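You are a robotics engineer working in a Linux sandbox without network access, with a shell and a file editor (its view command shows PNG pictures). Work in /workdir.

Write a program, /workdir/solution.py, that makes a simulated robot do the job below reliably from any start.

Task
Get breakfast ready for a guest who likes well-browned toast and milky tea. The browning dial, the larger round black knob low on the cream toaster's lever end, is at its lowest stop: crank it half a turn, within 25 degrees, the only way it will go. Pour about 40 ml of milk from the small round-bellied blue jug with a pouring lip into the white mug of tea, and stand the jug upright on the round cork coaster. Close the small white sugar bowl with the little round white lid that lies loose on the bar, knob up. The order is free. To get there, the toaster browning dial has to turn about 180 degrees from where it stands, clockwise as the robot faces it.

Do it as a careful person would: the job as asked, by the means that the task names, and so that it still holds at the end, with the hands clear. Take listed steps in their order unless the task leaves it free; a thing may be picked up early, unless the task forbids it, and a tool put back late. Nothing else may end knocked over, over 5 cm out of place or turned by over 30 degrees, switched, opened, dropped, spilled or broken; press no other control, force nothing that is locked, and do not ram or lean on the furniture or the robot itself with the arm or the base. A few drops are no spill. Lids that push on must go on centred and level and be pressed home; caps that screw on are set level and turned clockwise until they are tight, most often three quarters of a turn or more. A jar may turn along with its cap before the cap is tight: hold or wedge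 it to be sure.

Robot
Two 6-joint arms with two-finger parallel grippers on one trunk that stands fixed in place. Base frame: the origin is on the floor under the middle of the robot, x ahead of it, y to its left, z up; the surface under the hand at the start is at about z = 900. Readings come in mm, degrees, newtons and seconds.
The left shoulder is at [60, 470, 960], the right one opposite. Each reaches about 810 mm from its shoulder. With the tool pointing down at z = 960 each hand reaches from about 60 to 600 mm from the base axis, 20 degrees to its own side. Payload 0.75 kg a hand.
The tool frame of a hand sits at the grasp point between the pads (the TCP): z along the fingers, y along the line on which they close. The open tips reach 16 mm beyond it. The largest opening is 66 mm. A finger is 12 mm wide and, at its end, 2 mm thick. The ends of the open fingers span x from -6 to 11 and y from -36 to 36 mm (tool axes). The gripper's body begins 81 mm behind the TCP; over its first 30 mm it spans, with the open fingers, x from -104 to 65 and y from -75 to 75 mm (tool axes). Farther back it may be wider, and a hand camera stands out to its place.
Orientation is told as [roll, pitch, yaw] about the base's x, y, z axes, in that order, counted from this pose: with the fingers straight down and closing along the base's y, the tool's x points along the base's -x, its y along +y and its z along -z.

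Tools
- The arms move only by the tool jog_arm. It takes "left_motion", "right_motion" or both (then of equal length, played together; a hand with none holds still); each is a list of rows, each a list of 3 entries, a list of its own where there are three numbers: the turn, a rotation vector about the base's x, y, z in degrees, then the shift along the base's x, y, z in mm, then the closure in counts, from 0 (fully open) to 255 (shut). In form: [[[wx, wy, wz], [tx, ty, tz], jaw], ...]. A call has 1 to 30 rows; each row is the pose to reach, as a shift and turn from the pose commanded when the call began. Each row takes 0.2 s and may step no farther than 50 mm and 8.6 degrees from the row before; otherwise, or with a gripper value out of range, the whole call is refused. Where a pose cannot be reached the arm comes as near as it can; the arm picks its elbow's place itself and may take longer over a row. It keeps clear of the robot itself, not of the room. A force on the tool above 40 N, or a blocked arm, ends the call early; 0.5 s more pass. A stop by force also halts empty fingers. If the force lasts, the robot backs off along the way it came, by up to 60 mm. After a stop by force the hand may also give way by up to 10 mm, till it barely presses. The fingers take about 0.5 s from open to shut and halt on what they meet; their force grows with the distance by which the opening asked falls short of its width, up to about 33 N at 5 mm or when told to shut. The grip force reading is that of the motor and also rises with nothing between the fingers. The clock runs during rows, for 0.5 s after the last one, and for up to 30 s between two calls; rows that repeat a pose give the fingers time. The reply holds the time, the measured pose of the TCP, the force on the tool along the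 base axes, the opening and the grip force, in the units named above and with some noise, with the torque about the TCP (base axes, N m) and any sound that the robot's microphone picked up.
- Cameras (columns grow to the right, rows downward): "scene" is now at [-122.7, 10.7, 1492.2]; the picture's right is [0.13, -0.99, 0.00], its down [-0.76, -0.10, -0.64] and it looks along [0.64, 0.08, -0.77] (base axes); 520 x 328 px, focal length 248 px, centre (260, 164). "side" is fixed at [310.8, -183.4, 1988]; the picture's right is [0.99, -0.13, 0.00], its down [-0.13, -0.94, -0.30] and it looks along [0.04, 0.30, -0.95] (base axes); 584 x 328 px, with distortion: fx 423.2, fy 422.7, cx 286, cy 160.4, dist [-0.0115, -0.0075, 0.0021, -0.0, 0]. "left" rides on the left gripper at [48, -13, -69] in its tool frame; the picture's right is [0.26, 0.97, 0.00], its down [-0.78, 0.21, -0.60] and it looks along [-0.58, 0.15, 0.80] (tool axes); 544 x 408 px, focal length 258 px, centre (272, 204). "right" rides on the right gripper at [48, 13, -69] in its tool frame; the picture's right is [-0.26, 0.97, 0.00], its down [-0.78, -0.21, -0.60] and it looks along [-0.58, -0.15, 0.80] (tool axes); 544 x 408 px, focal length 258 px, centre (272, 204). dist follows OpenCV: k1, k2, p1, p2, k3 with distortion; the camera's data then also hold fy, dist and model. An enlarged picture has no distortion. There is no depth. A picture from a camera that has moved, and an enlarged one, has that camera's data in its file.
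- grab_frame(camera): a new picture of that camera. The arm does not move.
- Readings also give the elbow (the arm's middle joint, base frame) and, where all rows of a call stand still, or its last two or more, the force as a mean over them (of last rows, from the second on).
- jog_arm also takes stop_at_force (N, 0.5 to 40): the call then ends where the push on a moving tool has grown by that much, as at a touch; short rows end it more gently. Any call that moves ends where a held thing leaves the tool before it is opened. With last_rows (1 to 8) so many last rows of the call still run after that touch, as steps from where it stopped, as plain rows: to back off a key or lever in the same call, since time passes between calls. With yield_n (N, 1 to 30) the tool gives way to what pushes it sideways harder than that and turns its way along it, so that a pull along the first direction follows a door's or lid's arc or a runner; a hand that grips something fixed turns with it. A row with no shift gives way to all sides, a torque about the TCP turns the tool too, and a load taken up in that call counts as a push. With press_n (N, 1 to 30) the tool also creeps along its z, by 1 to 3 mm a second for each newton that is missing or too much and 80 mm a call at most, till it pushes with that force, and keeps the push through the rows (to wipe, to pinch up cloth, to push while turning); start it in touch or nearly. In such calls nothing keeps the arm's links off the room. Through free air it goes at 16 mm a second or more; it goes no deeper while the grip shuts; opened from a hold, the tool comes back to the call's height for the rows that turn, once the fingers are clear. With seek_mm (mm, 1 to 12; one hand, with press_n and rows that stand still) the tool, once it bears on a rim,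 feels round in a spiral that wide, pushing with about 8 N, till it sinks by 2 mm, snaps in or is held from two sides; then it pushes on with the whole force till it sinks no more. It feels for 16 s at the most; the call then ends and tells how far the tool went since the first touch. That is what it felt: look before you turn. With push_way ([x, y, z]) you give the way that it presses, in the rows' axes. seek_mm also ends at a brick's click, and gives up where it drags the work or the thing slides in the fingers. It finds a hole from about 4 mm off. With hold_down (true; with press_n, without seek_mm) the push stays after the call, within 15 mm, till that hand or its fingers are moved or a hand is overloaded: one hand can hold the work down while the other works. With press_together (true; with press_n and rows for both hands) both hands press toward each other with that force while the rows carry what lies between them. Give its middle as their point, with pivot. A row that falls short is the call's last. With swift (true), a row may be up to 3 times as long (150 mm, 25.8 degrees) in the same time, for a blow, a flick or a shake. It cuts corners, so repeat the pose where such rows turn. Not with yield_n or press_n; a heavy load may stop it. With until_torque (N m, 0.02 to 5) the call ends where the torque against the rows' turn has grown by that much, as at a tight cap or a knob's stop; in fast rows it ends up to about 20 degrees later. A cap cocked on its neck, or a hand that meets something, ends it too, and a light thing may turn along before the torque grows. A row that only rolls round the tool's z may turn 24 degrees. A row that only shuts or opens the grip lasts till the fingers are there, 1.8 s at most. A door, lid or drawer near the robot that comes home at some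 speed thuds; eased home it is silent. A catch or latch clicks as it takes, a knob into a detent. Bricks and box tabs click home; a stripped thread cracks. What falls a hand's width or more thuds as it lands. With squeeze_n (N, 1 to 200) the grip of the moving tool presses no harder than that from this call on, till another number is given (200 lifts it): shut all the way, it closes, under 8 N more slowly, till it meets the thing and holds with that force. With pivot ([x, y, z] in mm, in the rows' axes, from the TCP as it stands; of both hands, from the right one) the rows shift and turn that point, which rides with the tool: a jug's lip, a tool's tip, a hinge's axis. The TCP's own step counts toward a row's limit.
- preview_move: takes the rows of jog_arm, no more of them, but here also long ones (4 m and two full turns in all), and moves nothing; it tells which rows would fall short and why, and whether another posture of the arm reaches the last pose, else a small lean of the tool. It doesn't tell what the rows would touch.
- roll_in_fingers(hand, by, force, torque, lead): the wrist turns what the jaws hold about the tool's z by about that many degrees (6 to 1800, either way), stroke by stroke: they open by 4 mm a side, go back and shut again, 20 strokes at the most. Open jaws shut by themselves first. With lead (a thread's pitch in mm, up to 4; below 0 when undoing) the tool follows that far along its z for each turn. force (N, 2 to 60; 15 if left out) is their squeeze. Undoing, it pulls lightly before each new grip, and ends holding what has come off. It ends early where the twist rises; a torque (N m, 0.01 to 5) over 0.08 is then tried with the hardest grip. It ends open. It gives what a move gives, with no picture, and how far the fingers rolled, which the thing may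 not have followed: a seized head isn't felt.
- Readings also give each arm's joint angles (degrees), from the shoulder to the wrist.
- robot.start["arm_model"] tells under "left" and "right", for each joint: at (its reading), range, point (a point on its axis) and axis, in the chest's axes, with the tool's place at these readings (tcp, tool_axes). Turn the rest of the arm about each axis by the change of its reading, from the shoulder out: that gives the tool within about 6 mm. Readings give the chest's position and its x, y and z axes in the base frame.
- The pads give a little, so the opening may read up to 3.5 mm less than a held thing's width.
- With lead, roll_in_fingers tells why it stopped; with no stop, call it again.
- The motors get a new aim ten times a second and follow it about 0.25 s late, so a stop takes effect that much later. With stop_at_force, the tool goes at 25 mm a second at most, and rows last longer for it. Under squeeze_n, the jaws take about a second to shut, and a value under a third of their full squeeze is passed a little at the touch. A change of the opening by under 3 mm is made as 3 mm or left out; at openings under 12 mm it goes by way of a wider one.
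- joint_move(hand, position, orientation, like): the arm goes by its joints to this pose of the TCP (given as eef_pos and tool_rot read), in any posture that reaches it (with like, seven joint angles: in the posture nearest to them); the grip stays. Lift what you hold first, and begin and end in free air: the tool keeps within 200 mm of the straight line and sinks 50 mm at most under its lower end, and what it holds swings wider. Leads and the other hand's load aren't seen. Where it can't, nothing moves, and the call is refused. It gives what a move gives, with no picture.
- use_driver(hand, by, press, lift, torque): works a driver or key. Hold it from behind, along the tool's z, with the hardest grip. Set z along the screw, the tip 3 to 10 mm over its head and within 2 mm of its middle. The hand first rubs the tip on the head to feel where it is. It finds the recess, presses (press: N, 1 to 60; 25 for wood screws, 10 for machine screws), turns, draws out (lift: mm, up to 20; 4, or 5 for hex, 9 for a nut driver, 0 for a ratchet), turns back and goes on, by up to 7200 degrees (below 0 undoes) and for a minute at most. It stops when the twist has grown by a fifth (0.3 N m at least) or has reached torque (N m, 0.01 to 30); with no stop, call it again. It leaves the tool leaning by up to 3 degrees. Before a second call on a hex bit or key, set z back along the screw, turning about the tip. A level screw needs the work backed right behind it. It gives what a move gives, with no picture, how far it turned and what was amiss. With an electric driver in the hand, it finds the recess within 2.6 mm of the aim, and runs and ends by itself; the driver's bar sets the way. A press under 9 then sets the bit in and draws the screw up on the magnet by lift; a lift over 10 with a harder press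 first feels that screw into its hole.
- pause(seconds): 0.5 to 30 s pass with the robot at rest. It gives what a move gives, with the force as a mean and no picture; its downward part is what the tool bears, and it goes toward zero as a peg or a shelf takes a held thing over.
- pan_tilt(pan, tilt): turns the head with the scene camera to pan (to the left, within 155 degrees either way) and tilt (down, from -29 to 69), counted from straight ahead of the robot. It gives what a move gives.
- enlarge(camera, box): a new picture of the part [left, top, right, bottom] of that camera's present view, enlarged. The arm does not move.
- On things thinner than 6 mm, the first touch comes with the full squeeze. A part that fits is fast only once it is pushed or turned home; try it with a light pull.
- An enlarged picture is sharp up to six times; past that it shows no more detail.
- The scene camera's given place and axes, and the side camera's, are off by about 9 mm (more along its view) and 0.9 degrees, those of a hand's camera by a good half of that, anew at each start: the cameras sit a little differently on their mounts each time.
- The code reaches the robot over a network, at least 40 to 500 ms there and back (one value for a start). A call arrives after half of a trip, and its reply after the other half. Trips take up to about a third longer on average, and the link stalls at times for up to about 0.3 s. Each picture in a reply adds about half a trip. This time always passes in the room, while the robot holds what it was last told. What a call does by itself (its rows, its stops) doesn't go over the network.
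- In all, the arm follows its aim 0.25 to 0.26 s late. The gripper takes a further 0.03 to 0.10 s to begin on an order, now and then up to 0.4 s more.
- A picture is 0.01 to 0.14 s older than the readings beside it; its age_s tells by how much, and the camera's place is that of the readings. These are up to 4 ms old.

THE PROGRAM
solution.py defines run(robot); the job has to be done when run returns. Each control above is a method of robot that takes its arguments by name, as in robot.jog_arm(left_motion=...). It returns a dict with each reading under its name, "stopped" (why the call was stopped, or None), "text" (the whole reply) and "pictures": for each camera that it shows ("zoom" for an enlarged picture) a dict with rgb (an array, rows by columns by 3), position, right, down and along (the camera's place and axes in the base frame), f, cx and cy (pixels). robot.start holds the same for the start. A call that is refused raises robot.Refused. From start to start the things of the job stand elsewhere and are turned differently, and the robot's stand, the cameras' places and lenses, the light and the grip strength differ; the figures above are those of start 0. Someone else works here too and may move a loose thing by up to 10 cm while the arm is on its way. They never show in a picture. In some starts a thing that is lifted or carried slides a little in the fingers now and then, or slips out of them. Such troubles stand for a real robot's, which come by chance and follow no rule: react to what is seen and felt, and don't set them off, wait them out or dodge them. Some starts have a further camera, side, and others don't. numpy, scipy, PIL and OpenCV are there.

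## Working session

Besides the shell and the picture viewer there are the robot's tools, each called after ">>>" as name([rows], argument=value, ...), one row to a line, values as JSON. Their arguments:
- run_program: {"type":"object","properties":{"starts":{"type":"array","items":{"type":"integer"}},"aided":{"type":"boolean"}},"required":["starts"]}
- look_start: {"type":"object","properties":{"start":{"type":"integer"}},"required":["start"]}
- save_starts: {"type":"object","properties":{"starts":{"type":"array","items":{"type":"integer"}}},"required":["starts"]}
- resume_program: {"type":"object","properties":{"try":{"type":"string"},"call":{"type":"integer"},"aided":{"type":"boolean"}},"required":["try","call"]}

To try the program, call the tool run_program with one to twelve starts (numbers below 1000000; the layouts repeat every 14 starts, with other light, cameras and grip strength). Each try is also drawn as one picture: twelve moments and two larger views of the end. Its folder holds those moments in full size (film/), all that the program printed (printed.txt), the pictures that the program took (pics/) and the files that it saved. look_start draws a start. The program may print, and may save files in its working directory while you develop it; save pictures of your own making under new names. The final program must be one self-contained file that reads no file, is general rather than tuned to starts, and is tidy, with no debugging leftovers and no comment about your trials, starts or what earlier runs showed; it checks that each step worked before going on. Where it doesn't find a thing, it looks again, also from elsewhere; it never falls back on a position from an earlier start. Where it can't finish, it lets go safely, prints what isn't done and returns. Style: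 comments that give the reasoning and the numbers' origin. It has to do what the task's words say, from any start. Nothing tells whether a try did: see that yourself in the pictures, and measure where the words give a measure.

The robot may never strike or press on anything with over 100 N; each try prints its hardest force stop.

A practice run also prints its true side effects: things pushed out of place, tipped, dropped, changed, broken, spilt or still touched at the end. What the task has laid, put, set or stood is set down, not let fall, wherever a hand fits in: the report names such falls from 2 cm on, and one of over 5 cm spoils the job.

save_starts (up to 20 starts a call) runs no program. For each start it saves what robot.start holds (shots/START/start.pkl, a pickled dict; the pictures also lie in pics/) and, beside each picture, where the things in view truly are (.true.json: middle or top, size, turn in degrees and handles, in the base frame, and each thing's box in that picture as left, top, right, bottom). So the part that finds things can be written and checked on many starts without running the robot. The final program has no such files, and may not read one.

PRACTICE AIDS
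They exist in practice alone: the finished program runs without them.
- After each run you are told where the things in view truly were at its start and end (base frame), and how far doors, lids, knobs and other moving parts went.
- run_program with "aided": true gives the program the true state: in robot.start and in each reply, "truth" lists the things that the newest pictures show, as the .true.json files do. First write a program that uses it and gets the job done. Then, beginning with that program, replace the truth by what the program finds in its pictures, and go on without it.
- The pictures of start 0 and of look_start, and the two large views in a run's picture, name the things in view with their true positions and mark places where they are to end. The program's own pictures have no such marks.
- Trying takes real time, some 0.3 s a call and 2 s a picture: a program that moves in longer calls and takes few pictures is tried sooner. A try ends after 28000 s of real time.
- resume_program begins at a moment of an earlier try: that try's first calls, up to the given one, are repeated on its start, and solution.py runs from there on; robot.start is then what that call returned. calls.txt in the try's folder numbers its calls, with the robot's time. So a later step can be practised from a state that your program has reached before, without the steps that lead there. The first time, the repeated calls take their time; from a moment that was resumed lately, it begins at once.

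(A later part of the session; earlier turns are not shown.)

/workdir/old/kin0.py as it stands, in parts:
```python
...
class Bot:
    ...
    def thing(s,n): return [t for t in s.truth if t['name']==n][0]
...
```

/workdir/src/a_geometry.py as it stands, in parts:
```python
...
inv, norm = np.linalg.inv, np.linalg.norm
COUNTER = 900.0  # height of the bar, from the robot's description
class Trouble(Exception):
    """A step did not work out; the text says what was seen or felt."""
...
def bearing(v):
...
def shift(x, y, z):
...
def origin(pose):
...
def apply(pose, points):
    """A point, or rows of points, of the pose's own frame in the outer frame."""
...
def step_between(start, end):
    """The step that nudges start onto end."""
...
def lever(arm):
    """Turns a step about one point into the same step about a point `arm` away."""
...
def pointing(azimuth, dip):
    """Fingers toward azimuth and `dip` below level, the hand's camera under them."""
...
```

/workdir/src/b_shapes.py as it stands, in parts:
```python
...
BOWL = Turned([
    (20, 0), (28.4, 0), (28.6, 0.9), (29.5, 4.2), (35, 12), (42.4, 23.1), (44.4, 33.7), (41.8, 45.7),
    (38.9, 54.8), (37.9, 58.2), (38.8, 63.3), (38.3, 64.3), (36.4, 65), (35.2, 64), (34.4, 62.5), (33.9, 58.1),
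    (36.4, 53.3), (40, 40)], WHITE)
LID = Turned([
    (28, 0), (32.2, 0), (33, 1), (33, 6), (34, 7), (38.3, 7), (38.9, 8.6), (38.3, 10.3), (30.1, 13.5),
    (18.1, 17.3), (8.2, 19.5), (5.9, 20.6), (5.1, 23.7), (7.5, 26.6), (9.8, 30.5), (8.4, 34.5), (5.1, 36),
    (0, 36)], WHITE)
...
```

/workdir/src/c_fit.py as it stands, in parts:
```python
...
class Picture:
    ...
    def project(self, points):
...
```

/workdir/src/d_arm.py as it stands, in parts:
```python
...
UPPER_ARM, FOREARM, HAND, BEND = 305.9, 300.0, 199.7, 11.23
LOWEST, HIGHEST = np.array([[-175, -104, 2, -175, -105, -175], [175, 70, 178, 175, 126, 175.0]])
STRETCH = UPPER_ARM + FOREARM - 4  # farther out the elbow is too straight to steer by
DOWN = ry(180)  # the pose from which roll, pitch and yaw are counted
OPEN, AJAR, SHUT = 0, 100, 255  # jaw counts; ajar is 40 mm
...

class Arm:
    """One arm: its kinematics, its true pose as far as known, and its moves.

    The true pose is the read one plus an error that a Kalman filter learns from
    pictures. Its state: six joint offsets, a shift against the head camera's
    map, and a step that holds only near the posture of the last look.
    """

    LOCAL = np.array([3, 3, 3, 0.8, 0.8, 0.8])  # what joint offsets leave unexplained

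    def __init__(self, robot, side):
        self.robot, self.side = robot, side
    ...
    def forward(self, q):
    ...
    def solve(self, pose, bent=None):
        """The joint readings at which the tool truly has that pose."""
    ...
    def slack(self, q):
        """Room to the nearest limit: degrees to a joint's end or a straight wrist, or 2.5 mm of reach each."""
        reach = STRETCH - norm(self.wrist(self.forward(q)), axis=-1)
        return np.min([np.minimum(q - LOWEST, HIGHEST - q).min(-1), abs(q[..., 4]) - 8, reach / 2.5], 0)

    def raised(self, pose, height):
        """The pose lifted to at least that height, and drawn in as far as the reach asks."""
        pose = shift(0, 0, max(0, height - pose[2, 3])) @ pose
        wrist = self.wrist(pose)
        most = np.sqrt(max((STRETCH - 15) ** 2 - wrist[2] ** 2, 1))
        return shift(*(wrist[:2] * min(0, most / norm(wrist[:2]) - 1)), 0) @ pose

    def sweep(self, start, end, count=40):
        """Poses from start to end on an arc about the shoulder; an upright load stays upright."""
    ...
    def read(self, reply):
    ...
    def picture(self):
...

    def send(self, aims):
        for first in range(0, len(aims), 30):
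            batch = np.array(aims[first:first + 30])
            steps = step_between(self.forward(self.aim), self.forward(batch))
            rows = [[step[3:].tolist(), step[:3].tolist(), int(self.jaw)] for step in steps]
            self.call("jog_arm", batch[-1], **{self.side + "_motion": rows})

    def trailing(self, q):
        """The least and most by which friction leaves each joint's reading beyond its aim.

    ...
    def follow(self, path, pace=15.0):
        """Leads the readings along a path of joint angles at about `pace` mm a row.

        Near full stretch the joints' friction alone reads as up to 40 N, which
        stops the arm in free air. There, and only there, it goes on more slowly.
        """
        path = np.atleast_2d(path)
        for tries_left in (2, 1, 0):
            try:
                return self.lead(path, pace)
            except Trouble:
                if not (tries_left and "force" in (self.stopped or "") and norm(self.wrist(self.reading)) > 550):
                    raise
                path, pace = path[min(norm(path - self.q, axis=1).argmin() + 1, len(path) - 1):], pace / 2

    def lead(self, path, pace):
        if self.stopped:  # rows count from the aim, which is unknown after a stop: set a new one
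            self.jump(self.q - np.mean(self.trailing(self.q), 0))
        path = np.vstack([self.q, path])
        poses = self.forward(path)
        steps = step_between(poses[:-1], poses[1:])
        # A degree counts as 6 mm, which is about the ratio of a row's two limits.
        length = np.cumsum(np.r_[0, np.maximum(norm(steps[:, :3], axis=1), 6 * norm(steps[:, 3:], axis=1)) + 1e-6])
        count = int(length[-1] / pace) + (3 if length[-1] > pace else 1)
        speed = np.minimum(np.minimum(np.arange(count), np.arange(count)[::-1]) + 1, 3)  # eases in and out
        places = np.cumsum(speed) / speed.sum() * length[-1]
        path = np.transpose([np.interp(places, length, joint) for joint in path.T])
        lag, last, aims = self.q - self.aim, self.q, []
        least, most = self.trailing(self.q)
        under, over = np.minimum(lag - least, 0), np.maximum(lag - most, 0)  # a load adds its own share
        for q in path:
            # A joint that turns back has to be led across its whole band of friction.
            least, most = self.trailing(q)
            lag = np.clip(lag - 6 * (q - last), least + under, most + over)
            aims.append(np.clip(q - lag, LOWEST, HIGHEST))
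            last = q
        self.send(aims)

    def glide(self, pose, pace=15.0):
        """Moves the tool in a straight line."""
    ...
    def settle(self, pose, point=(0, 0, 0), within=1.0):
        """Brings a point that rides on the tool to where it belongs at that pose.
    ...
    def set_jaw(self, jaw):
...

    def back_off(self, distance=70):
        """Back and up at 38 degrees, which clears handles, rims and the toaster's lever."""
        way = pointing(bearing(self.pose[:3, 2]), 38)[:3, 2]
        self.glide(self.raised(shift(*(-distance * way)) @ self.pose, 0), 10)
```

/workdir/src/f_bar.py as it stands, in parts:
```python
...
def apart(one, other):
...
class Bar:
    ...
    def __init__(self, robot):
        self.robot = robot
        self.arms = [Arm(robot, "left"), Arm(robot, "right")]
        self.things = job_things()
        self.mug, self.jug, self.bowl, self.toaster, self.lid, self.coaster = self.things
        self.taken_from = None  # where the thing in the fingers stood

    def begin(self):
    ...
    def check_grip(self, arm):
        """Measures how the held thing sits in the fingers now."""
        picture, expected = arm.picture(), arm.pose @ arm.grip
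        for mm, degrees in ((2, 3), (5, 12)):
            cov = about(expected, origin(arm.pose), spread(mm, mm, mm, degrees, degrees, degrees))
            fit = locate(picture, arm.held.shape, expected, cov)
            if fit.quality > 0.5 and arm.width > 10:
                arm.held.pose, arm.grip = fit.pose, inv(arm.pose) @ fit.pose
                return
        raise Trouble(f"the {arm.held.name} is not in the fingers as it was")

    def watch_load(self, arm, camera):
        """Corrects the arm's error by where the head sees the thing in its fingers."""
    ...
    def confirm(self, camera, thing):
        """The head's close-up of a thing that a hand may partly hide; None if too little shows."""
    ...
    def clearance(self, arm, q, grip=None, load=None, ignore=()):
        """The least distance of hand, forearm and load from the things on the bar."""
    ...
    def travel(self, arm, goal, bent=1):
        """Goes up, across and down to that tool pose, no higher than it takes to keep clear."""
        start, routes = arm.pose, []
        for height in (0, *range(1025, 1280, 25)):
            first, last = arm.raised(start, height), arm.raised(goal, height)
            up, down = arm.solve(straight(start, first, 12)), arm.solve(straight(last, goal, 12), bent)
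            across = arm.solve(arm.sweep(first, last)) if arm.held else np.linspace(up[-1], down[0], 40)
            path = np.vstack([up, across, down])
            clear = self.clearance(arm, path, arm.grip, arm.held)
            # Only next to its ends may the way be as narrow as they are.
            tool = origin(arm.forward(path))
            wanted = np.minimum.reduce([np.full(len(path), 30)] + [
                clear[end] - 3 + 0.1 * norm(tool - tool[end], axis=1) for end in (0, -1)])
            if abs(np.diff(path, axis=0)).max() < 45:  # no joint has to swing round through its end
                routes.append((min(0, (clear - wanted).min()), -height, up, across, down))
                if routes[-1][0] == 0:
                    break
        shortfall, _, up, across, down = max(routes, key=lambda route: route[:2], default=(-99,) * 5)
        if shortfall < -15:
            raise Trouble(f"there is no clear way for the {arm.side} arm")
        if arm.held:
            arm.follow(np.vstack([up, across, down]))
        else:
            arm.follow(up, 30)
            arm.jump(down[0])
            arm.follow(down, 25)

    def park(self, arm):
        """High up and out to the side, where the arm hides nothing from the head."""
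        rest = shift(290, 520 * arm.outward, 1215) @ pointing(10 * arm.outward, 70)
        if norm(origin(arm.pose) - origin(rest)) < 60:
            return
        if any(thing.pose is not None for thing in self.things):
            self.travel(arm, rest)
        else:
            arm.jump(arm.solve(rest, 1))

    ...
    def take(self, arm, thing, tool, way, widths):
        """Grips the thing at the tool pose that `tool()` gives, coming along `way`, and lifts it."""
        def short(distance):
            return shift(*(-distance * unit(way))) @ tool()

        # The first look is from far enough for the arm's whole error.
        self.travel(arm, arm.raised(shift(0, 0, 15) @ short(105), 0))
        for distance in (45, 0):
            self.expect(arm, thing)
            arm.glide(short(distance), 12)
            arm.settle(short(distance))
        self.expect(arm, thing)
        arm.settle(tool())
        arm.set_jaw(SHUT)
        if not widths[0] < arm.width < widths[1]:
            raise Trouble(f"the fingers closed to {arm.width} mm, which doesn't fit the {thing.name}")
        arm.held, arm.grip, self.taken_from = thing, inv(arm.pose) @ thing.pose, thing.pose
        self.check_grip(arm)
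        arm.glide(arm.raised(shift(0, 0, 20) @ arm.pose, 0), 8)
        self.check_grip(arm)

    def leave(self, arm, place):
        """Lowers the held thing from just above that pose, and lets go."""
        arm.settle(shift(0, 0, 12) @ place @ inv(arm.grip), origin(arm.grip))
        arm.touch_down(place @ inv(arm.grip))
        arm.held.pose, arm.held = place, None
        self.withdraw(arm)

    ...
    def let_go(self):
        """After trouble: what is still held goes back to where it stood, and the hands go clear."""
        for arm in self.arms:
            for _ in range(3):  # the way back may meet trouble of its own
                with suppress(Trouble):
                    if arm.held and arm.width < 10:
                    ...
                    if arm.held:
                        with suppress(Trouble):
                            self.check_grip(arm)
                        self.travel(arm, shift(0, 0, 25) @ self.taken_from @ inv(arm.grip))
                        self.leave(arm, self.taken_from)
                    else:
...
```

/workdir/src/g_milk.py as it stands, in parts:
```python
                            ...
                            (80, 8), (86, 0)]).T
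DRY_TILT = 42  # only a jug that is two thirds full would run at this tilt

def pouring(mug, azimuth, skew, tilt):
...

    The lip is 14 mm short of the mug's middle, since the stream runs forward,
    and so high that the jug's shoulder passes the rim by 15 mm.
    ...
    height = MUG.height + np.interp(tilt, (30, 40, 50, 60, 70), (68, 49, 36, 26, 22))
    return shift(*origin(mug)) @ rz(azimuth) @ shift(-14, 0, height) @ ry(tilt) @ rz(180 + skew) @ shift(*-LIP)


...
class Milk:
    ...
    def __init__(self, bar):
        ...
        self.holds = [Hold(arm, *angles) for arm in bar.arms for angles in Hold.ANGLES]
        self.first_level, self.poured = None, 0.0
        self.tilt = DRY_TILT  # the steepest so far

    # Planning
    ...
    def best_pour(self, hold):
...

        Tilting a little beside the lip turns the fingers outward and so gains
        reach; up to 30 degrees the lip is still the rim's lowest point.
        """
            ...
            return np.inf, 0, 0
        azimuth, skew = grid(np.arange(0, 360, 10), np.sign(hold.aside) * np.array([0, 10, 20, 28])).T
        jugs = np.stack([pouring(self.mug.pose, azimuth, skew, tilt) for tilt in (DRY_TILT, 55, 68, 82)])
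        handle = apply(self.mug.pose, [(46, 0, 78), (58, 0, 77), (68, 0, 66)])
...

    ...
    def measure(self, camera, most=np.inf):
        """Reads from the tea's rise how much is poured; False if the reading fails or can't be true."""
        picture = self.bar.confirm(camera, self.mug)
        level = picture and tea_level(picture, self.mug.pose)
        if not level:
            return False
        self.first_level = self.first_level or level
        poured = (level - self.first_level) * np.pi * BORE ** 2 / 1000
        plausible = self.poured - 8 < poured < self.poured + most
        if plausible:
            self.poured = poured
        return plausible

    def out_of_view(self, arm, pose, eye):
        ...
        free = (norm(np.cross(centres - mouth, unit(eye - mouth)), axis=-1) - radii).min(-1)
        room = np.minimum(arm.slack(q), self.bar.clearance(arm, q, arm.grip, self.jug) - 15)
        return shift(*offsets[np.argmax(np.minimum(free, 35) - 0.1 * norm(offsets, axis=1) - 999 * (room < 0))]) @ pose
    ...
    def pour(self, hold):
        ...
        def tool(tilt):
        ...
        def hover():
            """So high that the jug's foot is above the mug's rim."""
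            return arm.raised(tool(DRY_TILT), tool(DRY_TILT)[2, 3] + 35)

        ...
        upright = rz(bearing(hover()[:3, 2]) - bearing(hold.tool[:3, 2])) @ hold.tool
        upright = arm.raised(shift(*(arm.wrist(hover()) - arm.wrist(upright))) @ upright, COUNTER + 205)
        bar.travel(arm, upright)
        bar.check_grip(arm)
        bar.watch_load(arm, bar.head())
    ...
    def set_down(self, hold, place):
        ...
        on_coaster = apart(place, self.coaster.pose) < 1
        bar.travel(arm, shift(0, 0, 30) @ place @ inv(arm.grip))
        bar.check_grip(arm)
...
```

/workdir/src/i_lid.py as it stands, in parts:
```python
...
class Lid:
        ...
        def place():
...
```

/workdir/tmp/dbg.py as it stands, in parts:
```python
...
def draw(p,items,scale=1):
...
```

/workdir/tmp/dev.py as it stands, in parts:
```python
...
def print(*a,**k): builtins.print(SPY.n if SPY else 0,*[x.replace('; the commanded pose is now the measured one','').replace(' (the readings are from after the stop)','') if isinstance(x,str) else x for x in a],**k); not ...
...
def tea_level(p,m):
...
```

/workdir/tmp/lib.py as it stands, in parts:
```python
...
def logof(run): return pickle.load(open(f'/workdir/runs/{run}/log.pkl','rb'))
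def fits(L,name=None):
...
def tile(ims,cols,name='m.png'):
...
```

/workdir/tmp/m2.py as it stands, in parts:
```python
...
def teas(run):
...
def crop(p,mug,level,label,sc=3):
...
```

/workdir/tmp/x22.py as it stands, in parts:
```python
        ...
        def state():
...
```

View /workdir/tmp/m.png

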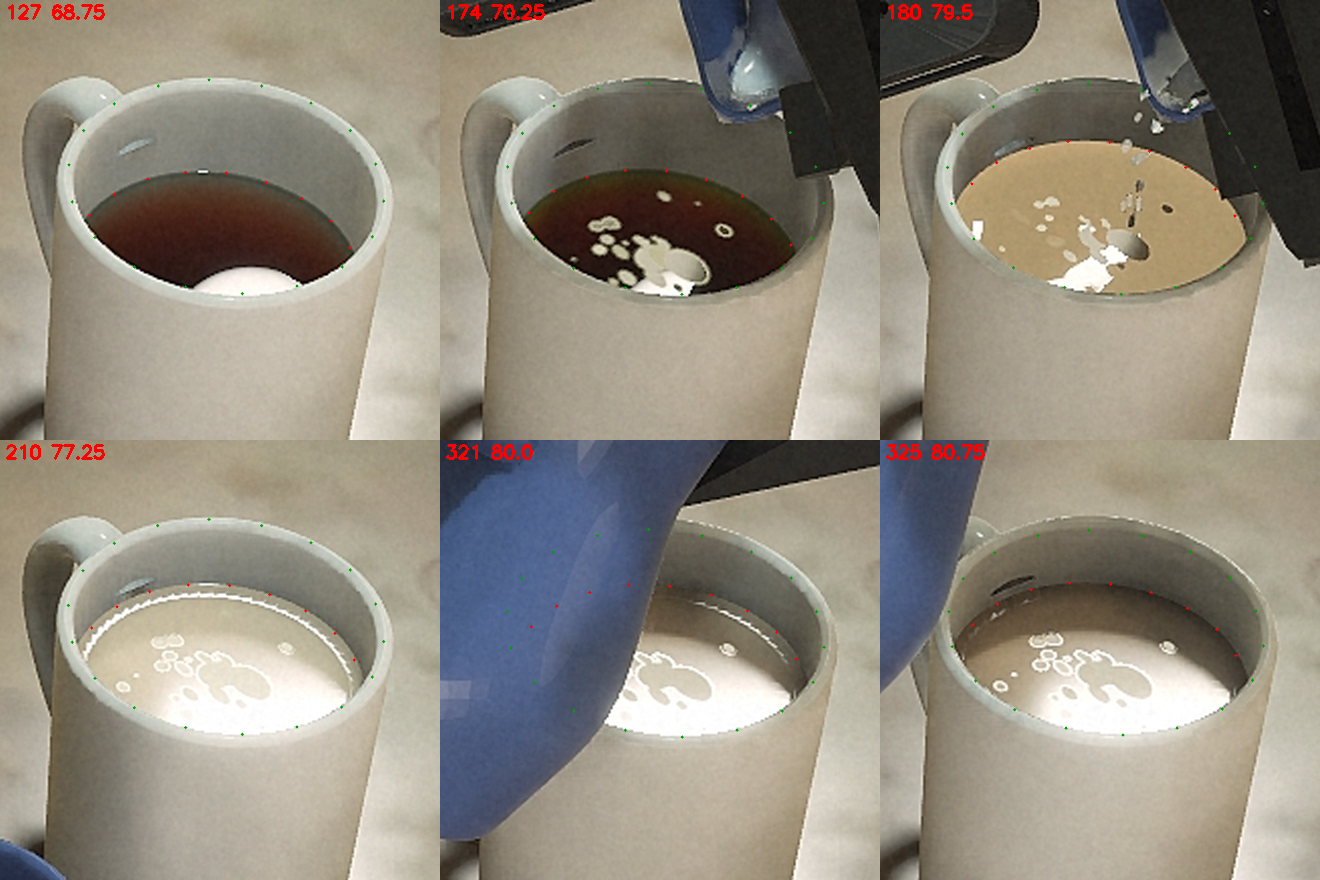

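```bash
cd /workdir/tmp && cat > m3.py <<'EOF'
from m2 import *
for run in ['011_start0','011_start9','011_start11']+['013_start%d'%s for s in (15,16,17,18,19,20,22,24,26,27)]:
    L=logof(run); w={}; held={}
    cur={'left':66,'right':66}
    for e in L:
        if e[0]=='call':
            for h in cur:
                if h+'_width' in e[4]: cur[h]=e[4][h+'_width']
            held[e[1]]=min(cur.values())<64
    out=[]; ref=None
    for n,p,m,l in teas(run):
        if not held[n]:
            if ref is None: ref=(p.pose,m)
        p0=p.pose; c0=p.project(apply(m,[0,0,95]))[0]; p.pose=ref[0]; c1,dep=p.project(apply(ref[1],[0,0,95])); l2=tea_level(p,ref[1])
        if l or l2: out.append(f"{'' if held[n] else '*'}{n}:{l}/{l2}({norm(c1-c0)*dep/p.f:.1f})")
    print(run,' '.join(out))
EOF
python3 m3.py
```

```text
011_start0 *105:69.25/69.25(0.0) 128:69.25/69.25(0.2) 136:69.25/69.25(0.3) 142:69.25/69.25(0.3) 148:69.5/69.25(0.4) 154:73.0/72.75(0.5) 165:77.25/77.0(0.4) 184:80.25/80.0(0.4) *211:80.0/79.75(0.3) *272:80.0/79.5(1.5)
011_start9 *72:68.25/68.25(0.0) 101:68.5/68.0(0.2) 112:68.75/68.25(0.2) 118:68.75/68.25(0.2) 124:71.25/70.75(0.3) 130:77.75/76.75(0.5) 136:79.25/78.75(0.4) *171:78.5/78.5(0.1) *217:78.5/78.5(0.1) *277:78.25/79.25(1.1)
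011_start11 *84:68.0/68.0(0.0) 108:68.0/68.0(0.3) 116:68.5/68.25(0.4) 122:68.25/68.5(0.2) *155:68.25/68.0(0.2) 183:68.0/68.0(0.1) 196:70.5/70.25(0.4) 216:76.25/76.25(0.3) 235:79.25/79.0(0.3) *264:78.25/78.0(0.3) *314:78.0/78.0(0.3) *356:78.0/78.0(0.3)
013_start15 *131:68.25/68.25(0.0) *177:68.25/68.5(0.1) *219:68.5/68.5(0.0) *264:68.5/68.5(0.0) *294:68.25/68.5(0.1) *339:68.25/68.25(0.0) 365:68.25/68.5(0.1) 383:68.5/68.5(0.1) 399:68.5/68.5(0.1) *432:68.25/68.25(0.0) *481:68.25/68.5(0.0) 508:68.0/68.5(0.2) *562:68.5/68.5(0.0) 594:68.25/68.5(0.1) 609:70.0/70.0(0.1) *651:69.75/70.0(0.0) *682:69.75/70.0(0.0) 710:69.75/70.0(0.3) 727:75.0/75.0(0.4) 751:79.0/79.0(0.4) *781:79.25/79.0(0.4) *825:79.25/79.25(0.4) *829:79.25/79.25(0.4)
013_start16 *82:68.25/68.25(0.0) 109:68.25/68.25(0.0) 119:68.25/68.25(0.1) 125:68.25/68.25(0.1) 131:68.25/68.0(0.1) 137:70.5/70.25(0.2) 143:76.25/76.0(0.1) 154:78.25/78.25(0.1) 169:79.5/79.5(0.3) *195:79.0/79.0(0.3) *234:79.0/79.0(0.3) *281:79.0/79.0(0.3)
013_start17 *80:68.75/68.75(0.0) *127:68.75/68.75(0.0) 154:69.25/68.75(0.3) 162:69.25/68.75(0.3) 168:69.25/68.75(0.3) 174:70.25/69.25(0.5) 180:79.5/78.25(0.8) *210:77.25/77.25(0.3) *256:77.5/77.25(0.3) *292:77.25/77.25(0.2) 321:80.0/77.25(1.5) 325:80.75/77.5(1.8) *354:77.25/77.25(0.2) *388:77.5/77.25(0.3) *481:77.5/77.25(0.3) *519:77.5/77.25(0.3) *523:77.5/77.25(0.3)
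013_start18 *80:67.75/67.75(0.0) 104:67.75/67.75(0.2) 120:67.75/67.75(0.1) *151:67.5/67.75(0.1) 175:67.75/67.75(0.3) 193:67.75/67.75(0.0) *223:67.75/67.75(0.0) 246:67.75/67.75(0.1) *290:67.75/67.75(0.0) 312:67.75/67.75(0.3) 329:69.5/69.25(0.1) *380:69.25/69.25(0.1) 405:69.5/69.5(0.5) 419:77.75/77.5(0.5) *441:77.75/77.75(0.3) *480:77.5/77.5(0.3) *543:77.75/77.75(0.3) *587:77.75/77.75(0.3) *591:77.75/77.75(0.3)
013_start19 *69:68.25/68.25(0.0) 97:68.25/68.25(0.2) 110:68.25/68.25(0.2) 126:68.25/68.25(0.2) 142:68.25/68.25(0.2) 158:70.25/70.25(0.2) 174:77.5/77.5(0.3) 190:78.25/78.25(0.3) 207:78.75/78.75(0.2) *228:78.5/78.25(0.5) *279:78.25/78.25(0.3) *334:78.25/78.25(0.3)
013_start20 *75:68.25/68.25(0.0) 102:68.5/68.25(0.2) 119:68.25/68.25(0.0) 137:68.25/68.25(0.0) *162:68.25/68.25(0.0) 190:68.25/68.25(0.1) 204:68.25/68.25(0.0) 222:73.25/73.25(0.2) 240:77.5/77.5(0.2) *264:77.5/77.5(0.3) 288:77.75/77.25(0.4) 302:78.75/78.75(0.2) 320:80.0/80.0(0.2) *350:80.0/80.0(0.3) *395:80.0/80.0(0.3)
013_start22 *86:68.25/68.25(0.0) 116:68.25/68.25(0.3) *191:68.25/68.25(0.0) *238:68.25/68.25(0.0) *287:68.25/68.25(0.0) 312:68.25/68.25(0.1) *346:68.25/68.25(0.0) *374:68.25/68.25(0.0) 399:68.25/68.25(0.1) 407:68.25/68.25(0.3) 418:68.25/68.25(0.0) 434:72.75/72.75(0.2) 450:77.75/77.75(0.2) 465:79.25/79.25(0.2) *496:78.75/79.0(0.2) *538:79.0/79.0(0.3) *578:78.75/79.0(0.2) *582:79.0/79.0(0.2)
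013_start24 *87:68.25/68.25(0.0) 118:68.25/68.25(0.1) 130:68.25/68.25(0.0) 136:68.25/68.25(0.0) 142:68.25/68.25(0.1) 155:70.75/70.75(0.1) 178:77.5/77.5(0.3) 198:79.0/78.75(0.3) *229:79.0/79.0(0.2) *292:79.0/79.0(2.6)
013_start26 *116:68.25/68.25(0.0) 139:68.25/68.25(0.1) 150:68.25/68.25(0.2) 156:68.25/68.0(0.2) 162:68.25/68.0(0.2) 175:70.25/70.0(0.2) 196:76.25/76.25(0.2) 218:80.0/80.0(0.3) *246:79.25/79.25(0.3) *292:79.25/79.25(0.3) *337:79.25/79.25(0.3)
013_start27 *85:68.75/68.75(0.0) *123:68.5/68.75(0.1) 156:68.75/68.75(0.0) 170:68.75/68.75(0.0) 186:68.75/68.75(0.0) 201:68.75/68.5(0.0) 216:72.0/72.0(0.0) 231:78.25/78.0(0.4) 248:79.75/79.25(0.4) *273:79.0/79.0(0.3) *318:79.0/79.0(0.4) *362:79.0/79.0(0.3)
```

```bash
cd /workdir/tmp && cat > m4.py <<'EOF'
from m2 import *
ims=[]
for run,ns in (('013_start24',(155,)),('013_start18',(329,419)),('013_start26',(175,)),('013_start22',(434,)),('013_start20',(222,))):
    T=list(teas(run))
    for n in ns:
        k=[t for t in T if n-9<t[0]<=n]; n_,p,m,l=k[0]; ims.append(crop(p,m,l,f'{run[4:]} {n_}'))
tile(ims,3)
EOF
python3 m4.py; grep -h '>> pour \[' ../runs/013_start{24,18,26,22,20}/detail.txt | uniq | head -20
```

```text
108 >> pour [  5.2 220.   28. ]
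95 >> pour [  4. 290.  28.]
166 >> pour [  4.1 290.   28. ]
235 >> pour [  4. 290.  28.]
303 >> pour [  4.1 290.   28. ]
396 >> pour [  4.1 290.   28. ]
130 >> pour [  4.4 140.  -28. ]
100 >> pour [  3.2 310.   20. ]
204 >> pour [  3.1 130.  -20. ]
250 >> pour [  3.3 130.  -20. ]
300 >> pour [  3.3 130.  -20. ]
359 >> pour [  3.4 130.  -28. ]
388 >> pour [  3.4 130.  -28. ]
91 >> pour [  2.3  50.  -20. ]
179 >> pour [  2.2  50.  -20. ]
278 >> pour [  2.2  50.  -20. ]
```

View /workdir/tmp/m.png

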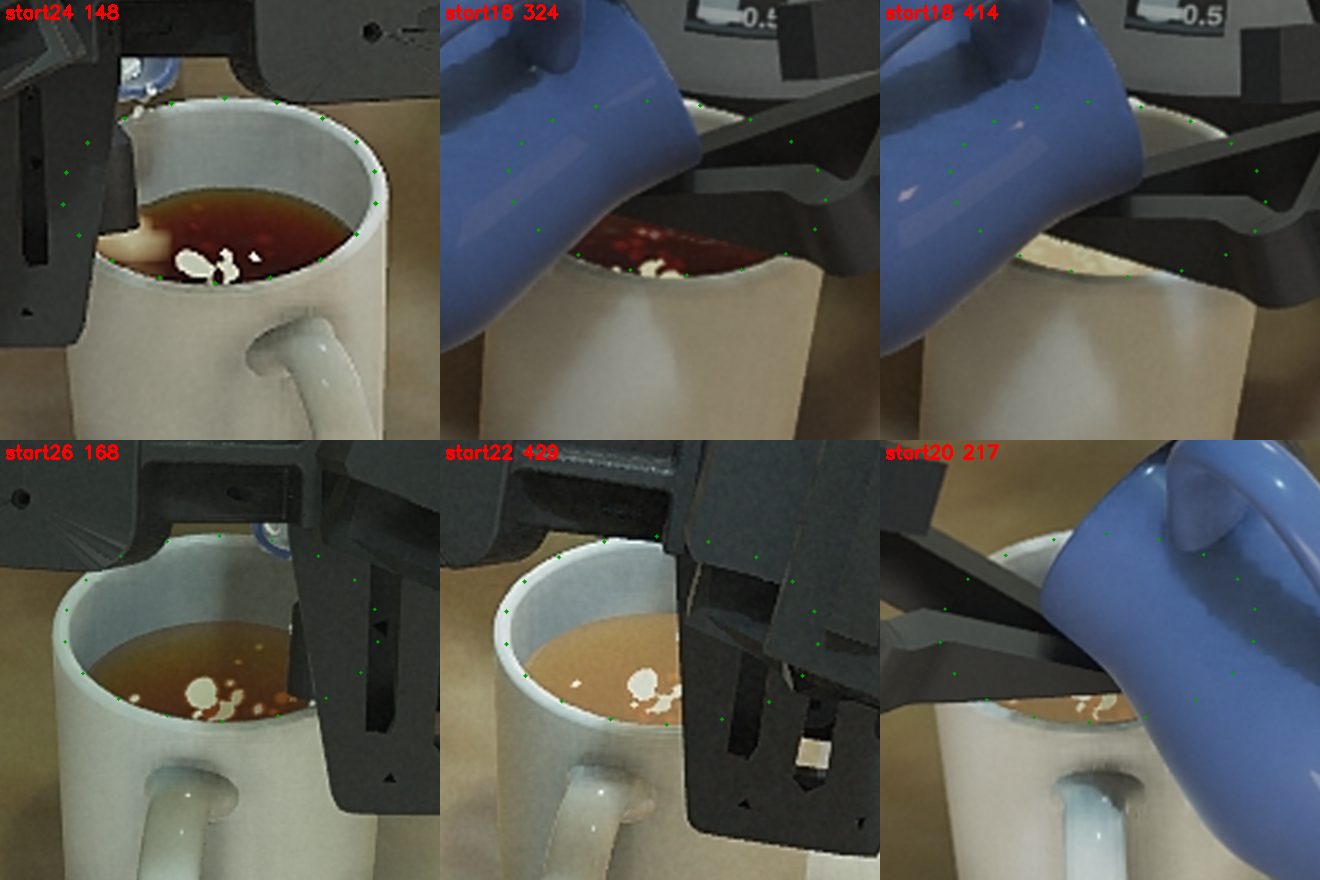

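```bash
cd /workdir && cp -r src old/src_013 && python3 - <<'EOF'
import re
def sub(f,a,b,n=1):
    s=open(f).read(); assert s.count(a)>=1,(f,a); assert n!=1 or s.count(a)==1,(f,a,s.count(a)); open(f,'w').write(s.replace(a,b))
A='src/d_arm.py'
sub(A,'''STRETCH = UPPER_ARM + FOREARM - 4  # farther out the elbow is too straight to steer by
''','''STRETCH = UPPER_ARM + FOREARM - 6  # farther out the elbow is too straight to steer by
# The straighter the elbow, the more force the joints' friction reads as. With the jug held it is
# 28 N where the wrist is EASY_REACH from the shoulder, and the 40 N that stop a move at FULL_REACH.
EASY_REACH, FULL_REACH = 545, 582
''')
sub(A,'''        reach = STRETCH - norm(self.wrist(self.forward(q)), axis=-1)
''','''        reach = FULL_REACH - norm(self.wrist(self.forward(q)), axis=-1)
''')
sub(A,'''    def raised(self, pose, height):
        """The pose lifted to at least that height, and drawn in as far as the reach asks."""
        pose = shift(0, 0, max(0, height - pose[2, 3])) @ pose
        wrist = self.wrist(pose)
        most = np.sqrt(max((STRETCH - 15) ** 2 - wrist[2] ** 2, 1))
        return shift(*(wrist[:2] * min(0, most / norm(wrist[:2]) - 1)), 0) @ pose
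''','''    def raised(self, pose, rise):
        """The pose lifted by that much; far out it is also drawn in, so that rising never strains the reach."""
        wrist, rise = self.wrist(pose) - self.state[6:9], max(rise, 0)
        span = max(EASY_REACH, norm(wrist) - 0.3 * rise)
        most = np.sqrt(max(span ** 2 - (wrist[2] + rise) ** 2, 1))
        return shift(*(wrist[:2] * min(0, most / norm(wrist[:2]) - 1)), rise) @ pose
''')
sub(A,'''    def send(self, aims):
        for first in range(0, len(aims), 30):
            batch = np.array(aims[first:first + 30])
''','''    def send(self, aims):
        """One row for each aim, or more where a row's limits of 50 mm and 8.6 degrees ask for it."""
        ends = np.vstack([self.aim, aims])
        steps = step_between(self.forward(ends[:-1]), self.forward(ends[1:]))
        aims = np.vstack([np.linspace(start, end, int(size / 42) + 2)[1:]
                          for start, end, size in zip(ends, ends[1:], stride(steps))])
        for first in range(0, len(aims), 30):
            batch = aims[first:first + 30]
''')
sub(A,'''        steps = step_between(poses[:-1], poses[1:])
        # A degree counts as 6 mm, which is about the ratio of a row's two limits.
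        length = np.cumsum(np.r_[0, np.maximum(norm(steps[:, :3], axis=1), 6 * norm(steps[:, 3:], axis=1)) + 1e-6])
''','''        length = np.cumsum(np.r_[0, stride(step_between(poses[:-1], poses[1:])) + 1e-6])
''')
sub(A,'''

class Arm:
''','''

def stride(steps):
    """The size of steps, where a degree counts as 6 mm: about the ratio of a row's two limits."""
    return np.maximum(norm(steps[:, :3], axis=1), 6 * norm(steps[:, 3:], axis=1))


class Arm:
''')
sub(A,'''        Near full stretch the joints' friction alone reads as up to 40 N, which
        stops the arm in free air. There, and only there, it goes on more slowly.
''','''        Far out, friction alone can stop the arm in free air. There, and only
        there, it goes on more slowly after a stop.
''')
sub(A,'''                if not (tries_left and "force" in (self.stopped or "") and norm(self.wrist(self.reading)) > 550):
''','''                far_out = norm(self.wrist(self.reading)) > EASY_REACH + 15
                if not (tries_left and far_out and "force" in (self.stopped or "")):
''')
sub(A,'''    def back_off(self, distance=70):
        """Back and up at 38 degrees, which clears handles, rims and the toaster's lever."""
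        way = pointing(bearing(self.pose[:3, 2]), 38)[:3, 2]
        self.glide(self.raised(shift(*(-distance * way)) @ self.pose, 0), 10)
''','''    def back_off(self):
        """Back and up at 38 degrees, which clears handles, rims and the toaster's lever."""
        x, y, z = -70 * pointing(bearing(self.pose[:3, 2]), 38)[:3, 2]
        self.glide(self.raised(shift(x, y, 0) @ self.pose, z), 10)
''')
F='src/f_bar.py'
sub(F,'''            first, last = arm.raised(start, height), arm.raised(goal, height)
''','''            first, last = (arm.raised(end, height - end[2, 3]) for end in (start, goal))
''')
sub(F,'''    def park(self, arm):
''','''    def carry(self, arm, goal):
        """Keeps the load low for as far as the way is free, so that it can't fall far; then travels."""
        if arm.held.pose[2, 3] < COUNTER + 40:
            load = goal @ arm.grip
            low = arm.solve(arm.sweep(arm.pose, shift(0, 0, COUNTER + 30 - load[2, 3]) @ goal))
            free = (self.clearance(arm, low, arm.grip, arm.held, [self.coaster]) > 35) & (arm.slack(low) > 0)
            free = np.logical_and.accumulate(free & (abs(np.diff(low, axis=0, prepend=[arm.q])).max(1) < 45))
            if 4 < free.sum() and not (free.all() and load[2, 3] < COUNTER + 50):
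                arm.follow(low[free])
        self.travel(arm, goal)

    def park(self, arm):
''')
sub(F,'''        self.travel(arm, arm.raised(shift(0, 0, 15) @ short(105), 0))
''','''        self.travel(arm, arm.raised(short(105), 15))
''')
sub(F,'''        arm.settle(tool())
        arm.set_jaw(SHUT)
''','''        arm.settle(tool())
        if norm(origin(arm.pose) - origin(tool())) > 5:
            raise Trouble(f"the hand doesn't get to the {thing.name}")
        arm.set_jaw(SHUT)
''')
sub(F,'''        arm.held, arm.grip, self.taken_from = thing, inv(arm.pose) @ thing.pose, thing.pose
        self.check_grip(arm)
        arm.glide(arm.raised(shift(0, 0, 20) @ arm.pose, 0), 8)
''','''        arm.held, arm.grip = thing, inv(arm.pose) @ thing.pose
        self.taken_from, self.taken_at = thing.pose, origin(inv(arm.grip))
        self.check_grip(arm)
        arm.glide(arm.raised(arm.pose, 22), 8)
''')
sub(F,'''        self.taken_from = None  # where the thing in the fingers stood
''','''        self.taken_from, self.taken_at = None, None  # where the held thing stood, and where on it the TCP lay
''')
sub(F,'''                arm.held.pose, arm.grip = fit.pose, inv(arm.pose) @ fit.pose
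                return
''','''                arm.held.pose, arm.grip = fit.pose, inv(arm.pose) @ fit.pose
                if norm(origin(inv(arm.grip)) - self.taken_at) > 8:  # the fingers reach 13 mm past the jug's middle
                    raise Trouble(f"the {arm.held.name} has slid in the fingers")
                return
''')
sub(F,'''        arm.settle(shift(0, 0, 12) @ place @ inv(arm.grip), origin(arm.grip))
''','''        if (arm.pose @ arm.grip)[2, 3] > place[2, 3] + 8:
            arm.settle(shift(0, 0, 12) @ place @ inv(arm.grip), origin(arm.grip))
''')
sub(F,'''                        self.travel(arm, shift(0, 0, 25) @ self.taken_from @ inv(arm.grip))
''','''                        if norm(origin(arm.pose @ arm.grip) - origin(self.taken_from)) > 35:
                            self.carry(arm, shift(0, 0, 25) @ self.taken_from @ inv(arm.grip))
''')
sub(F,'''        if arm.held.pose[2, 3] < COUNTER + 40:
''','''        if arm.held is self.jug and (arm.pose @ arm.grip)[2, 3] < COUNTER + 40:
''')
G='src/g_milk.py'
sub(G,'''DRY_TILT = 42  # only a jug that is two thirds full would run at this tilt''','''DRY_TILT = 48  # the jug would have to be well over half full to run at this tilt''')
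sub(G,'''    The lip is 14 mm short of the mug's middle,''','''    The lip is 11 mm short of the mug's middle,''')
sub(G,'shift(-14, 0, height)','shift(-11, 0, height)')
sub(G,'''        reach; up to 30 degrees the lip is still the rim's lowest point.''','''        reach; up to 35 degrees the lip is still the rim's lowest part.''')
sub(G,'np.array([0, 10, 20, 28])','np.array([0, 10, 20, 27, 33])')
sub(G,'(DRY_TILT, 55, 68, 82)','(DRY_TILT, 58, 70, 82)')
sub(G,'''            return arm.raised(tool(DRY_TILT), tool(DRY_TILT)[2, 3] + 35)''','''            return arm.raised(tool(DRY_TILT), 38)''')
sub(G,'''        upright = arm.raised(shift(*(arm.wrist(hover()) - arm.wrist(upright))) @ upright, COUNTER + 205)
        bar.travel(arm, upright)
''','''        upright = shift(*(arm.wrist(hover()) - arm.wrist(upright))) @ upright
        upright = arm.raised(upright, COUNTER + 205 - upright[2, 3])
        bar.carry(arm, upright)
''')
sub(G,'''        bar.travel(arm, shift(0, 0, 30) @ place @ inv(arm.grip))''','''        bar.carry(arm, arm.raised(place @ inv(arm.grip), 30))''')
sub(G,'''        room = np.minimum(arm.slack(q), self.bar.clearance(arm, q, arm.grip, self.jug) - 15)''','''        room = np.minimum(arm.slack(q) - 10, self.bar.clearance(arm, q, arm.grip, self.jug) - 15)''')
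sub(G,'''        picture = self.bar.confirm(camera, self.mug)
        level = picture and tea_level(picture, self.mug.pose)
''','''        picture = self.bar.confirm(camera, self.mug)
        if not picture:
            return False
        if not any(arm.held for arm in self.bar.arms):
            self.clear_view = self.mug.pose, picture.pose
        elif self.clear_view and apart(self.mug.pose, self.clear_view[0]) < 6:
            # The mug stands still, but the arm's shadow can pull its fit off by 3 mm, which is 10 ml.
            self.mug.pose, picture.pose = self.clear_view
        level = tea_level(picture, self.mug.pose)
''')
sub(G,'''        self.first_level, self.poured = None, 0.0
''','''        self.first_level, self.poured = None, 0.0
        self.clear_view = None  # the poses of mug and camera at the last look with empty hands
''')
EOF
cd tmp && python3 h8.py 2>&1 | cut -c1-250
```

```text
0 14 2s l 45/47 e1.0 pour(2.2 az220 sk10) -> [386 408 906] e1.0
1 16 6s l 45/-25 e1.0 -> [480   0 900] e1.0 | r 45/47 e1.0 pour(2.3 az290 sk20) -> [480   0 900] e1.0 | l 45/-25 e1.0 -> [464 358 906] e1.0
2 18 5s r 45/-47 e1.0 pour(1.4 az120 sk-10) -> [320   0 900] e1.0 | l 45/-47 e1.0 -> [322 200 906] e1.0
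3 20 8s l 45/140 e1.0 -> [360   0 900] e1.0 | r 45/-47 e1.0 pour(0.9 az130 sk0) -> [360   0 900] e1.0 | l 45/-47 e1.0 -> [350 302 906] e1.0
4 27 6s r 45/47 e1.0 pour(4.6 az280 sk33) -> [360 -80 900] e1.0 | l 45/0 e1.0 -> [430 264 906] e1.0
5 21 3s l 45/-47 e1.0 pour(2.2 az60 sk-10) -> [297 430 906] e1.0
6 16 3s l 45/-47 e1.0 pour(3.0 az60 sk-20) -> [356 388 906] e1.0
7 25 3s l 45/47 e1.0 pour(3.1 az240 sk20) -> [438 232 906] e1.0
8 15 2s r 45/47 e1.0 pour(3.7 az290 sk27) -> [344 121 906] e1.7
9 17 5s r 25/-22 e2.6 pour(1.3 az120 sk-10) -> [320   0 900] e1.6 | l 45/-25 e1.0 -> [289 221 906] e1.0
10 19 3s l 45/47 e1.0 pour(6.0 az210 sk33) -> [283 348 906] e1.0
11 20 5s r 45/-47 e2.4 pour(5.5 az140 sk-33) -> [400 -40 900] e1.0 | l 45/-140 e1.0 -> [437 248 906] e1.0
12 20 5s l 45/-47 e1.3 -> [360 -40 900] e1.0 | r 45/47 e1.0 pour(5.0 az290 sk33) -> [309 135 906] e1.6
13 19 8s r 45/-140 e1.0 -> [320 -80 900] e1.0 | r 45/-47 e1.0 pour(0.9 az130 sk0) -> [320 -80 900] e1.0 | l 45/-140 e1.0 -> [339 271 906] e1.0
```

```bash
cd /workdir && sed -n '/^39[0-9]/,/^41[0-9]/p' runs/013_start21/detail.txt | cut -c1-330 | head -5; grep -n -E 'update|>> ' runs/013_start21/detail.txt | sed -E "s/array//g; s/, 900\. *\]/]/g" | cut -c1-260 | tail -32
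```

```text
390 settle [-0.1  0.2 -1.3] [-0.3 -0.4 -0. ]
392 touch_down [ 0.3  0.3 -0.9  0.7 -0.3  0.2]
393 set_jaw 100 39.7
395 set_jaw 0 65.9
398 travel right [-0.3 -0.1 -0.3  0.   0.3 -0.1] clear 297.0
335:443 >> take jug left [319.2  19.8] dip 45 aside 47
347:460 >> pour [  2.6 250.   20. ]
351:466 >> STOPPED stopped in row 30 (left hand): the force on the tool passed its limit at 40 N (the readings are from after the stop); the commanded pose is now the measured one
373:496 >> STOPPED stopped in row 1 (left hand): the force on the tool passed its limit at 40 N (the readings are from after the stop); the commanded pose is now the measured one
376:500 >> STOPPED stopped in row 5 (left hand): the force on the tool passed its limit at 40 N (the readings are from after the stop); the commanded pose is now the measured one
377:502 >> STOPPED stopped in row 5 (left hand): the force on the tool passed its limit at 40 N (the readings are from after the stop); the commanded pose is now the measured one
378:504 >> STOPPED stopped in row 8 (left hand): the force on the tool passed its limit at 40 N (the readings are from after the stop); the commanded pose is now the measured one
379:507 >> STOPPED stopped in row 4 (left hand): the force on the tool passed its limit at 40 N (the readings are from after the stop); the commanded pose is now the measured one
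380:509 >> STOPPED stopped in row 3 (left hand): the force on the tool passed its limit at 40 N (the readings are from after the stop); the commanded pose is now the measured one
381:511 >> STOPPED stopped in row 18 (left hand): the force on the tool passed its limit at 40 N (the readings are from after the stop); the commanded pose is now the measured one
382:511 >> Trouble with the milk: the left arm was stopped: stopped in row 18 (left hand): the force on the tool passed its limit at 40 N (the readings are from after the stop); the commanded pose is now the measured one.
384:514 >> STOPPED stopped in row 3 (left hand): the force on the tool passed its limit at 40 N (the readings are from after the stop); the commanded pose is now the measured one
385:516 >> STOPPED stopped in row 3 (left hand): the force on the tool passed its limit at 40 N (the readings are from after the stop); the commanded pose is now the measured one
386:518 >> STOPPED stopped in row 5 (left hand): the force on the tool passed its limit at 40 N (the readings are from after the stop); the commanded pose is now the measured one
399:538 update ('mug', True, ([598.3, 127.9])) ('jug', True, ([319.7,  19. ])) ('sugar bowl', True, ([357.4, -78.3])) ('toaster', True, ([518.9, 338.3])) ('lid', True, ([357.7, -77.8, 958. ])) ('coaster', True, ([421.5, 220.7]))
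403:540 >> take jug left [319.7  19. ] dip 45 aside 47
415:554 >> pour [  2.5 250.   20. ]
416:555 >> STOPPED stopped in row 7 (left hand): the held thing left the tool; the commanded pose is now the measured one
417:555 >> Trouble with the milk: the left arm was stopped: stopped in row 7 (left hand): the held thing left the tool; the commanded pose is now the measured one.
430:573 update ('mug', True, ([598.3, 127.8])) ('jug', True, ([313.2,  -6.5])) ('sugar bowl', False, ([357.4, -78.3])) ('toaster', True, ([518.9, 338.3])) ('lid', True, ([357.8, -77.8, 958. ])) ('coaster', True, ([421.5, 220.7]))
434:575 >> take jug left [313.2  -6.5] dip 45 aside 47
446:588 >> pour [  2.6 250.   20. ]
447:589 >> STOPPED stopped in row 6 (left hand): the held thing left the tool; the commanded pose is now the measured one
448:589 >> Trouble with the milk: the left arm was stopped: stopped in row 6 (left hand): the held thing left the tool; the commanded pose is now the measured one.
463:609 update ('mug', True, ([598.3, 127.8])) ('jug', True, ([305.3, -18.3])) ('sugar bowl', False, ([357.4, -78.3])) ('toaster', True, ([518.9, 338.3])) ('lid', False, ([357.8, -77.8, 958. ])) ('coaster', True, ([421.5, 220.7]))
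467:611 >> take jug left [305.3 -18.3] dip 45 aside 47
479:626 >> pour [  2.5 250.   20. ]
480:627 >> STOPPED stopped in row 8 (left hand): the held thing left the tool; the commanded pose is now the measured one
481:627 >> Trouble with the milk: the left arm was stopped: stopped in row 8 (left hand): the held thing left the tool; the commanded pose is now the measured one.
497:648 update ('mug', True, ([598.3, 127.8])) ('jug', False, ([303.1, -19.4])) ('sugar bowl', False, ([357.4, -78.3])) ('toaster', True, ([518.9, 338.3])) ('lid', False, ([357.8, -77.8, 958. ])) ('coaster', True, ([421.5, 220.7]))
567:801 >> Not done: the milk could not be checked (the jug is not to be seen); the lid could not be checked (the lid is not to be seen).
568:801 >> robot t 1071 real 2681 cpu 142
```

```bash
cd /workdir && sed -n '386,399p;418,430p;449,463p' runs/013_start21/detail.txt | cut -c1-150; cd tmp; cat > m5.py <<'EOF'
from lib import *
L=logof('013_start21'); ims=[]
for name,shape in (('BOWL',BOWL),('LID',LID)):
  for n,p,prior,cov,pose,q in fits(L,name):
    if 525<n<612 and len(ims)<9:
        im=draw(p,[(shape,pose)]); cv2.putText(im,f'{n} {name} {q:.2f}',(5,18),0,.6,(255,0,0),2); ims.append(im)
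tile(ims,3)
EOF
python3 m5.py
```

```text
518 >> STOPPED stopped in row 5 (left hand): the force on the tool passed its limit at 40 N (the readings are from after the stop); the commanded pose
519   fit JUG hand check_grip q0.85 s0.46 z0.4 [-0.8  0.5 -0.1  0.5  0.7  0. ]
521 travel left [-2.   0.9 -0.4  0.   0.3 -0.1] clear 24.0
524 settle [ 0.8 -1.  -2.6] [-0.2 -0.  -0.2]
526 touch_down [-0.2 -1.1 -0.6 -0.8 -0.6 -0.1]
527 set_jaw 0 65.9
531 travel left [-1.5  1.1 -0.3 -0.1  0.5  0.6] clear 251.0
533   fit plain head identify q0.93 s1.00 z1.0 [-11.5  -2.    9.9  -0.4  -0.1  -0. ]
534   fit plain head identify q0.82 s1.00 z0.6 [-1.7  0.6  4.3 -0.3  0.2  0. ]
535   fit BOWL head identify q0.95 s0.39 z0.2 [-1.2  0.2  1.6 -0.   0.1  0. ]
536   fit PANEL head identify q0.99 s1.00 z1.1 [ 9.6  5.1 -9.1  0.   0.7  0. ]
537   fit LID head identify q0.58 s1.00 z0.5 [-2.8  0.5  3.3 -0.4  0.1  0. ]
538   fit COASTER head identify q0.95 s1.00 z0.6 [ 3.7  1.5 -4.2 -0.4  0.2 -0. ]
538 update ('mug', True, array([598.3, 127.9, 900. ])) ('jug', True, array([319.7,  19. , 900. ])) ('sugar bowl', True, array([357.4, -78.3, 900. ])) 
556 set_jaw 100 40.0
557 set_jaw 0 65.9
560 travel left [-1.6  1.2 -0.1 -0.1  0.2  0.2] clear 252.0
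562   fit plain head identify q0.92 s1.00 z1.0 [-11.5  -2.1   9.9  -0.4  -0.1  -0. ]
563   fit plain head identify q0.28 s1.00 z3.3 [-18.6 -20.4  13.6   0.5   0.2   0. ]
567   fit plain head identify q0.79 s1.00 z0.7 [-2.4  1.7  5.2 -0.4  0.2  0. ]
568   fit BOWL head identify q0.92 s0.30 z0.3 [-2.6  0.5  3.6 -0.   0.2 -0. ]
569   fit BOWL head identify q0.94 s0.30 z0.5 [-5.   2.2  3.3 -0.   0.2 -0. ]
570   fit BOWL head identify q0.07 s0.14 z0.9 [ 0.9  3.4  3.9 -0.   0.  -0. ]
571   fit PANEL head identify q0.99 s1.00 z1.1 [ 9.5  5.  -9.1 -0.   0.7 -0. ]
572   fit LID head identify q0.61 s0.94 z0.5 [-2.7  0.4  3.2 -0.3  0.1  0. ]
573   fit COASTER head identify q0.95 s1.00 z0.6 [ 3.6  1.5 -4.1 -0.4  0.2 -0. ]
573 update ('mug', True, array([598.3, 127.8, 900. ])) ('jug', True, array([313.2,  -6.5, 900. ])) ('sugar bowl', False, array([357.4, -78.3, 900. ]))
590 set_jaw 100 40.0
591 set_jaw 0 65.9
594 travel left [-0.3 -0.4 -1.  -0.2  0.1 -0. ] clear 250.0
596   fit plain head identify q0.93 s1.00 z1.0 [-11.6  -2.   10.   -0.4  -0.1  -0. ]
597   fit plain head identify q0.83 s1.00 z2.1 [ -9.1 -13.    5.6  -0.3   0.2  -0. ]
598   fit BOWL head identify q0.94 s0.30 z0.4 [-0.7 -0.9  1.9 -0.1  0.2  0. ]
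602   fit BOWL head identify q0.94 s0.30 z0.5 [-4.4  1.2  3.4 -0.1  0.2  0. ]
603   fit BOWL head identify q0.13 s0.15 z1.1 [ 0.2  5.5  3.9 -0.   0.  -0. ]
604   fit PANEL head identify q0.99 s1.00 z1.2 [ 9.4  5.1 -9.  -0.   0.7  0. ]
605   fit LID head identify q0.54 s0.89 z0.4 [-0.3 -0.5  1.3 -0.3  0.1 -0. ]
606   fit LID head identify q0.32 s1.00 z0.4 [ 3.   0.4 -3.7  0.  -0.1  0. ]
607   fit LID head identify q0.00 s0.24 z0.8 [-2.9  2.2 -2.7  0.   0.  -0. ]
608   fit LID head identify q0.12 s0.34 z0.5 [-0.6 -3.  -1.1  0.  -0.   0. ]
609   fit COASTER head identify q0.94 s1.00 z0.6 [ 3.6  1.5 -4.1 -0.4  0.2 -0. ]
609 update ('mug', True, array([598.3, 127.8, 900. ])) ('jug', True, array([305.3, -18.3, 900. ])) ('sugar bowl', False, array([357.4, -78.3, 900. ]))
```

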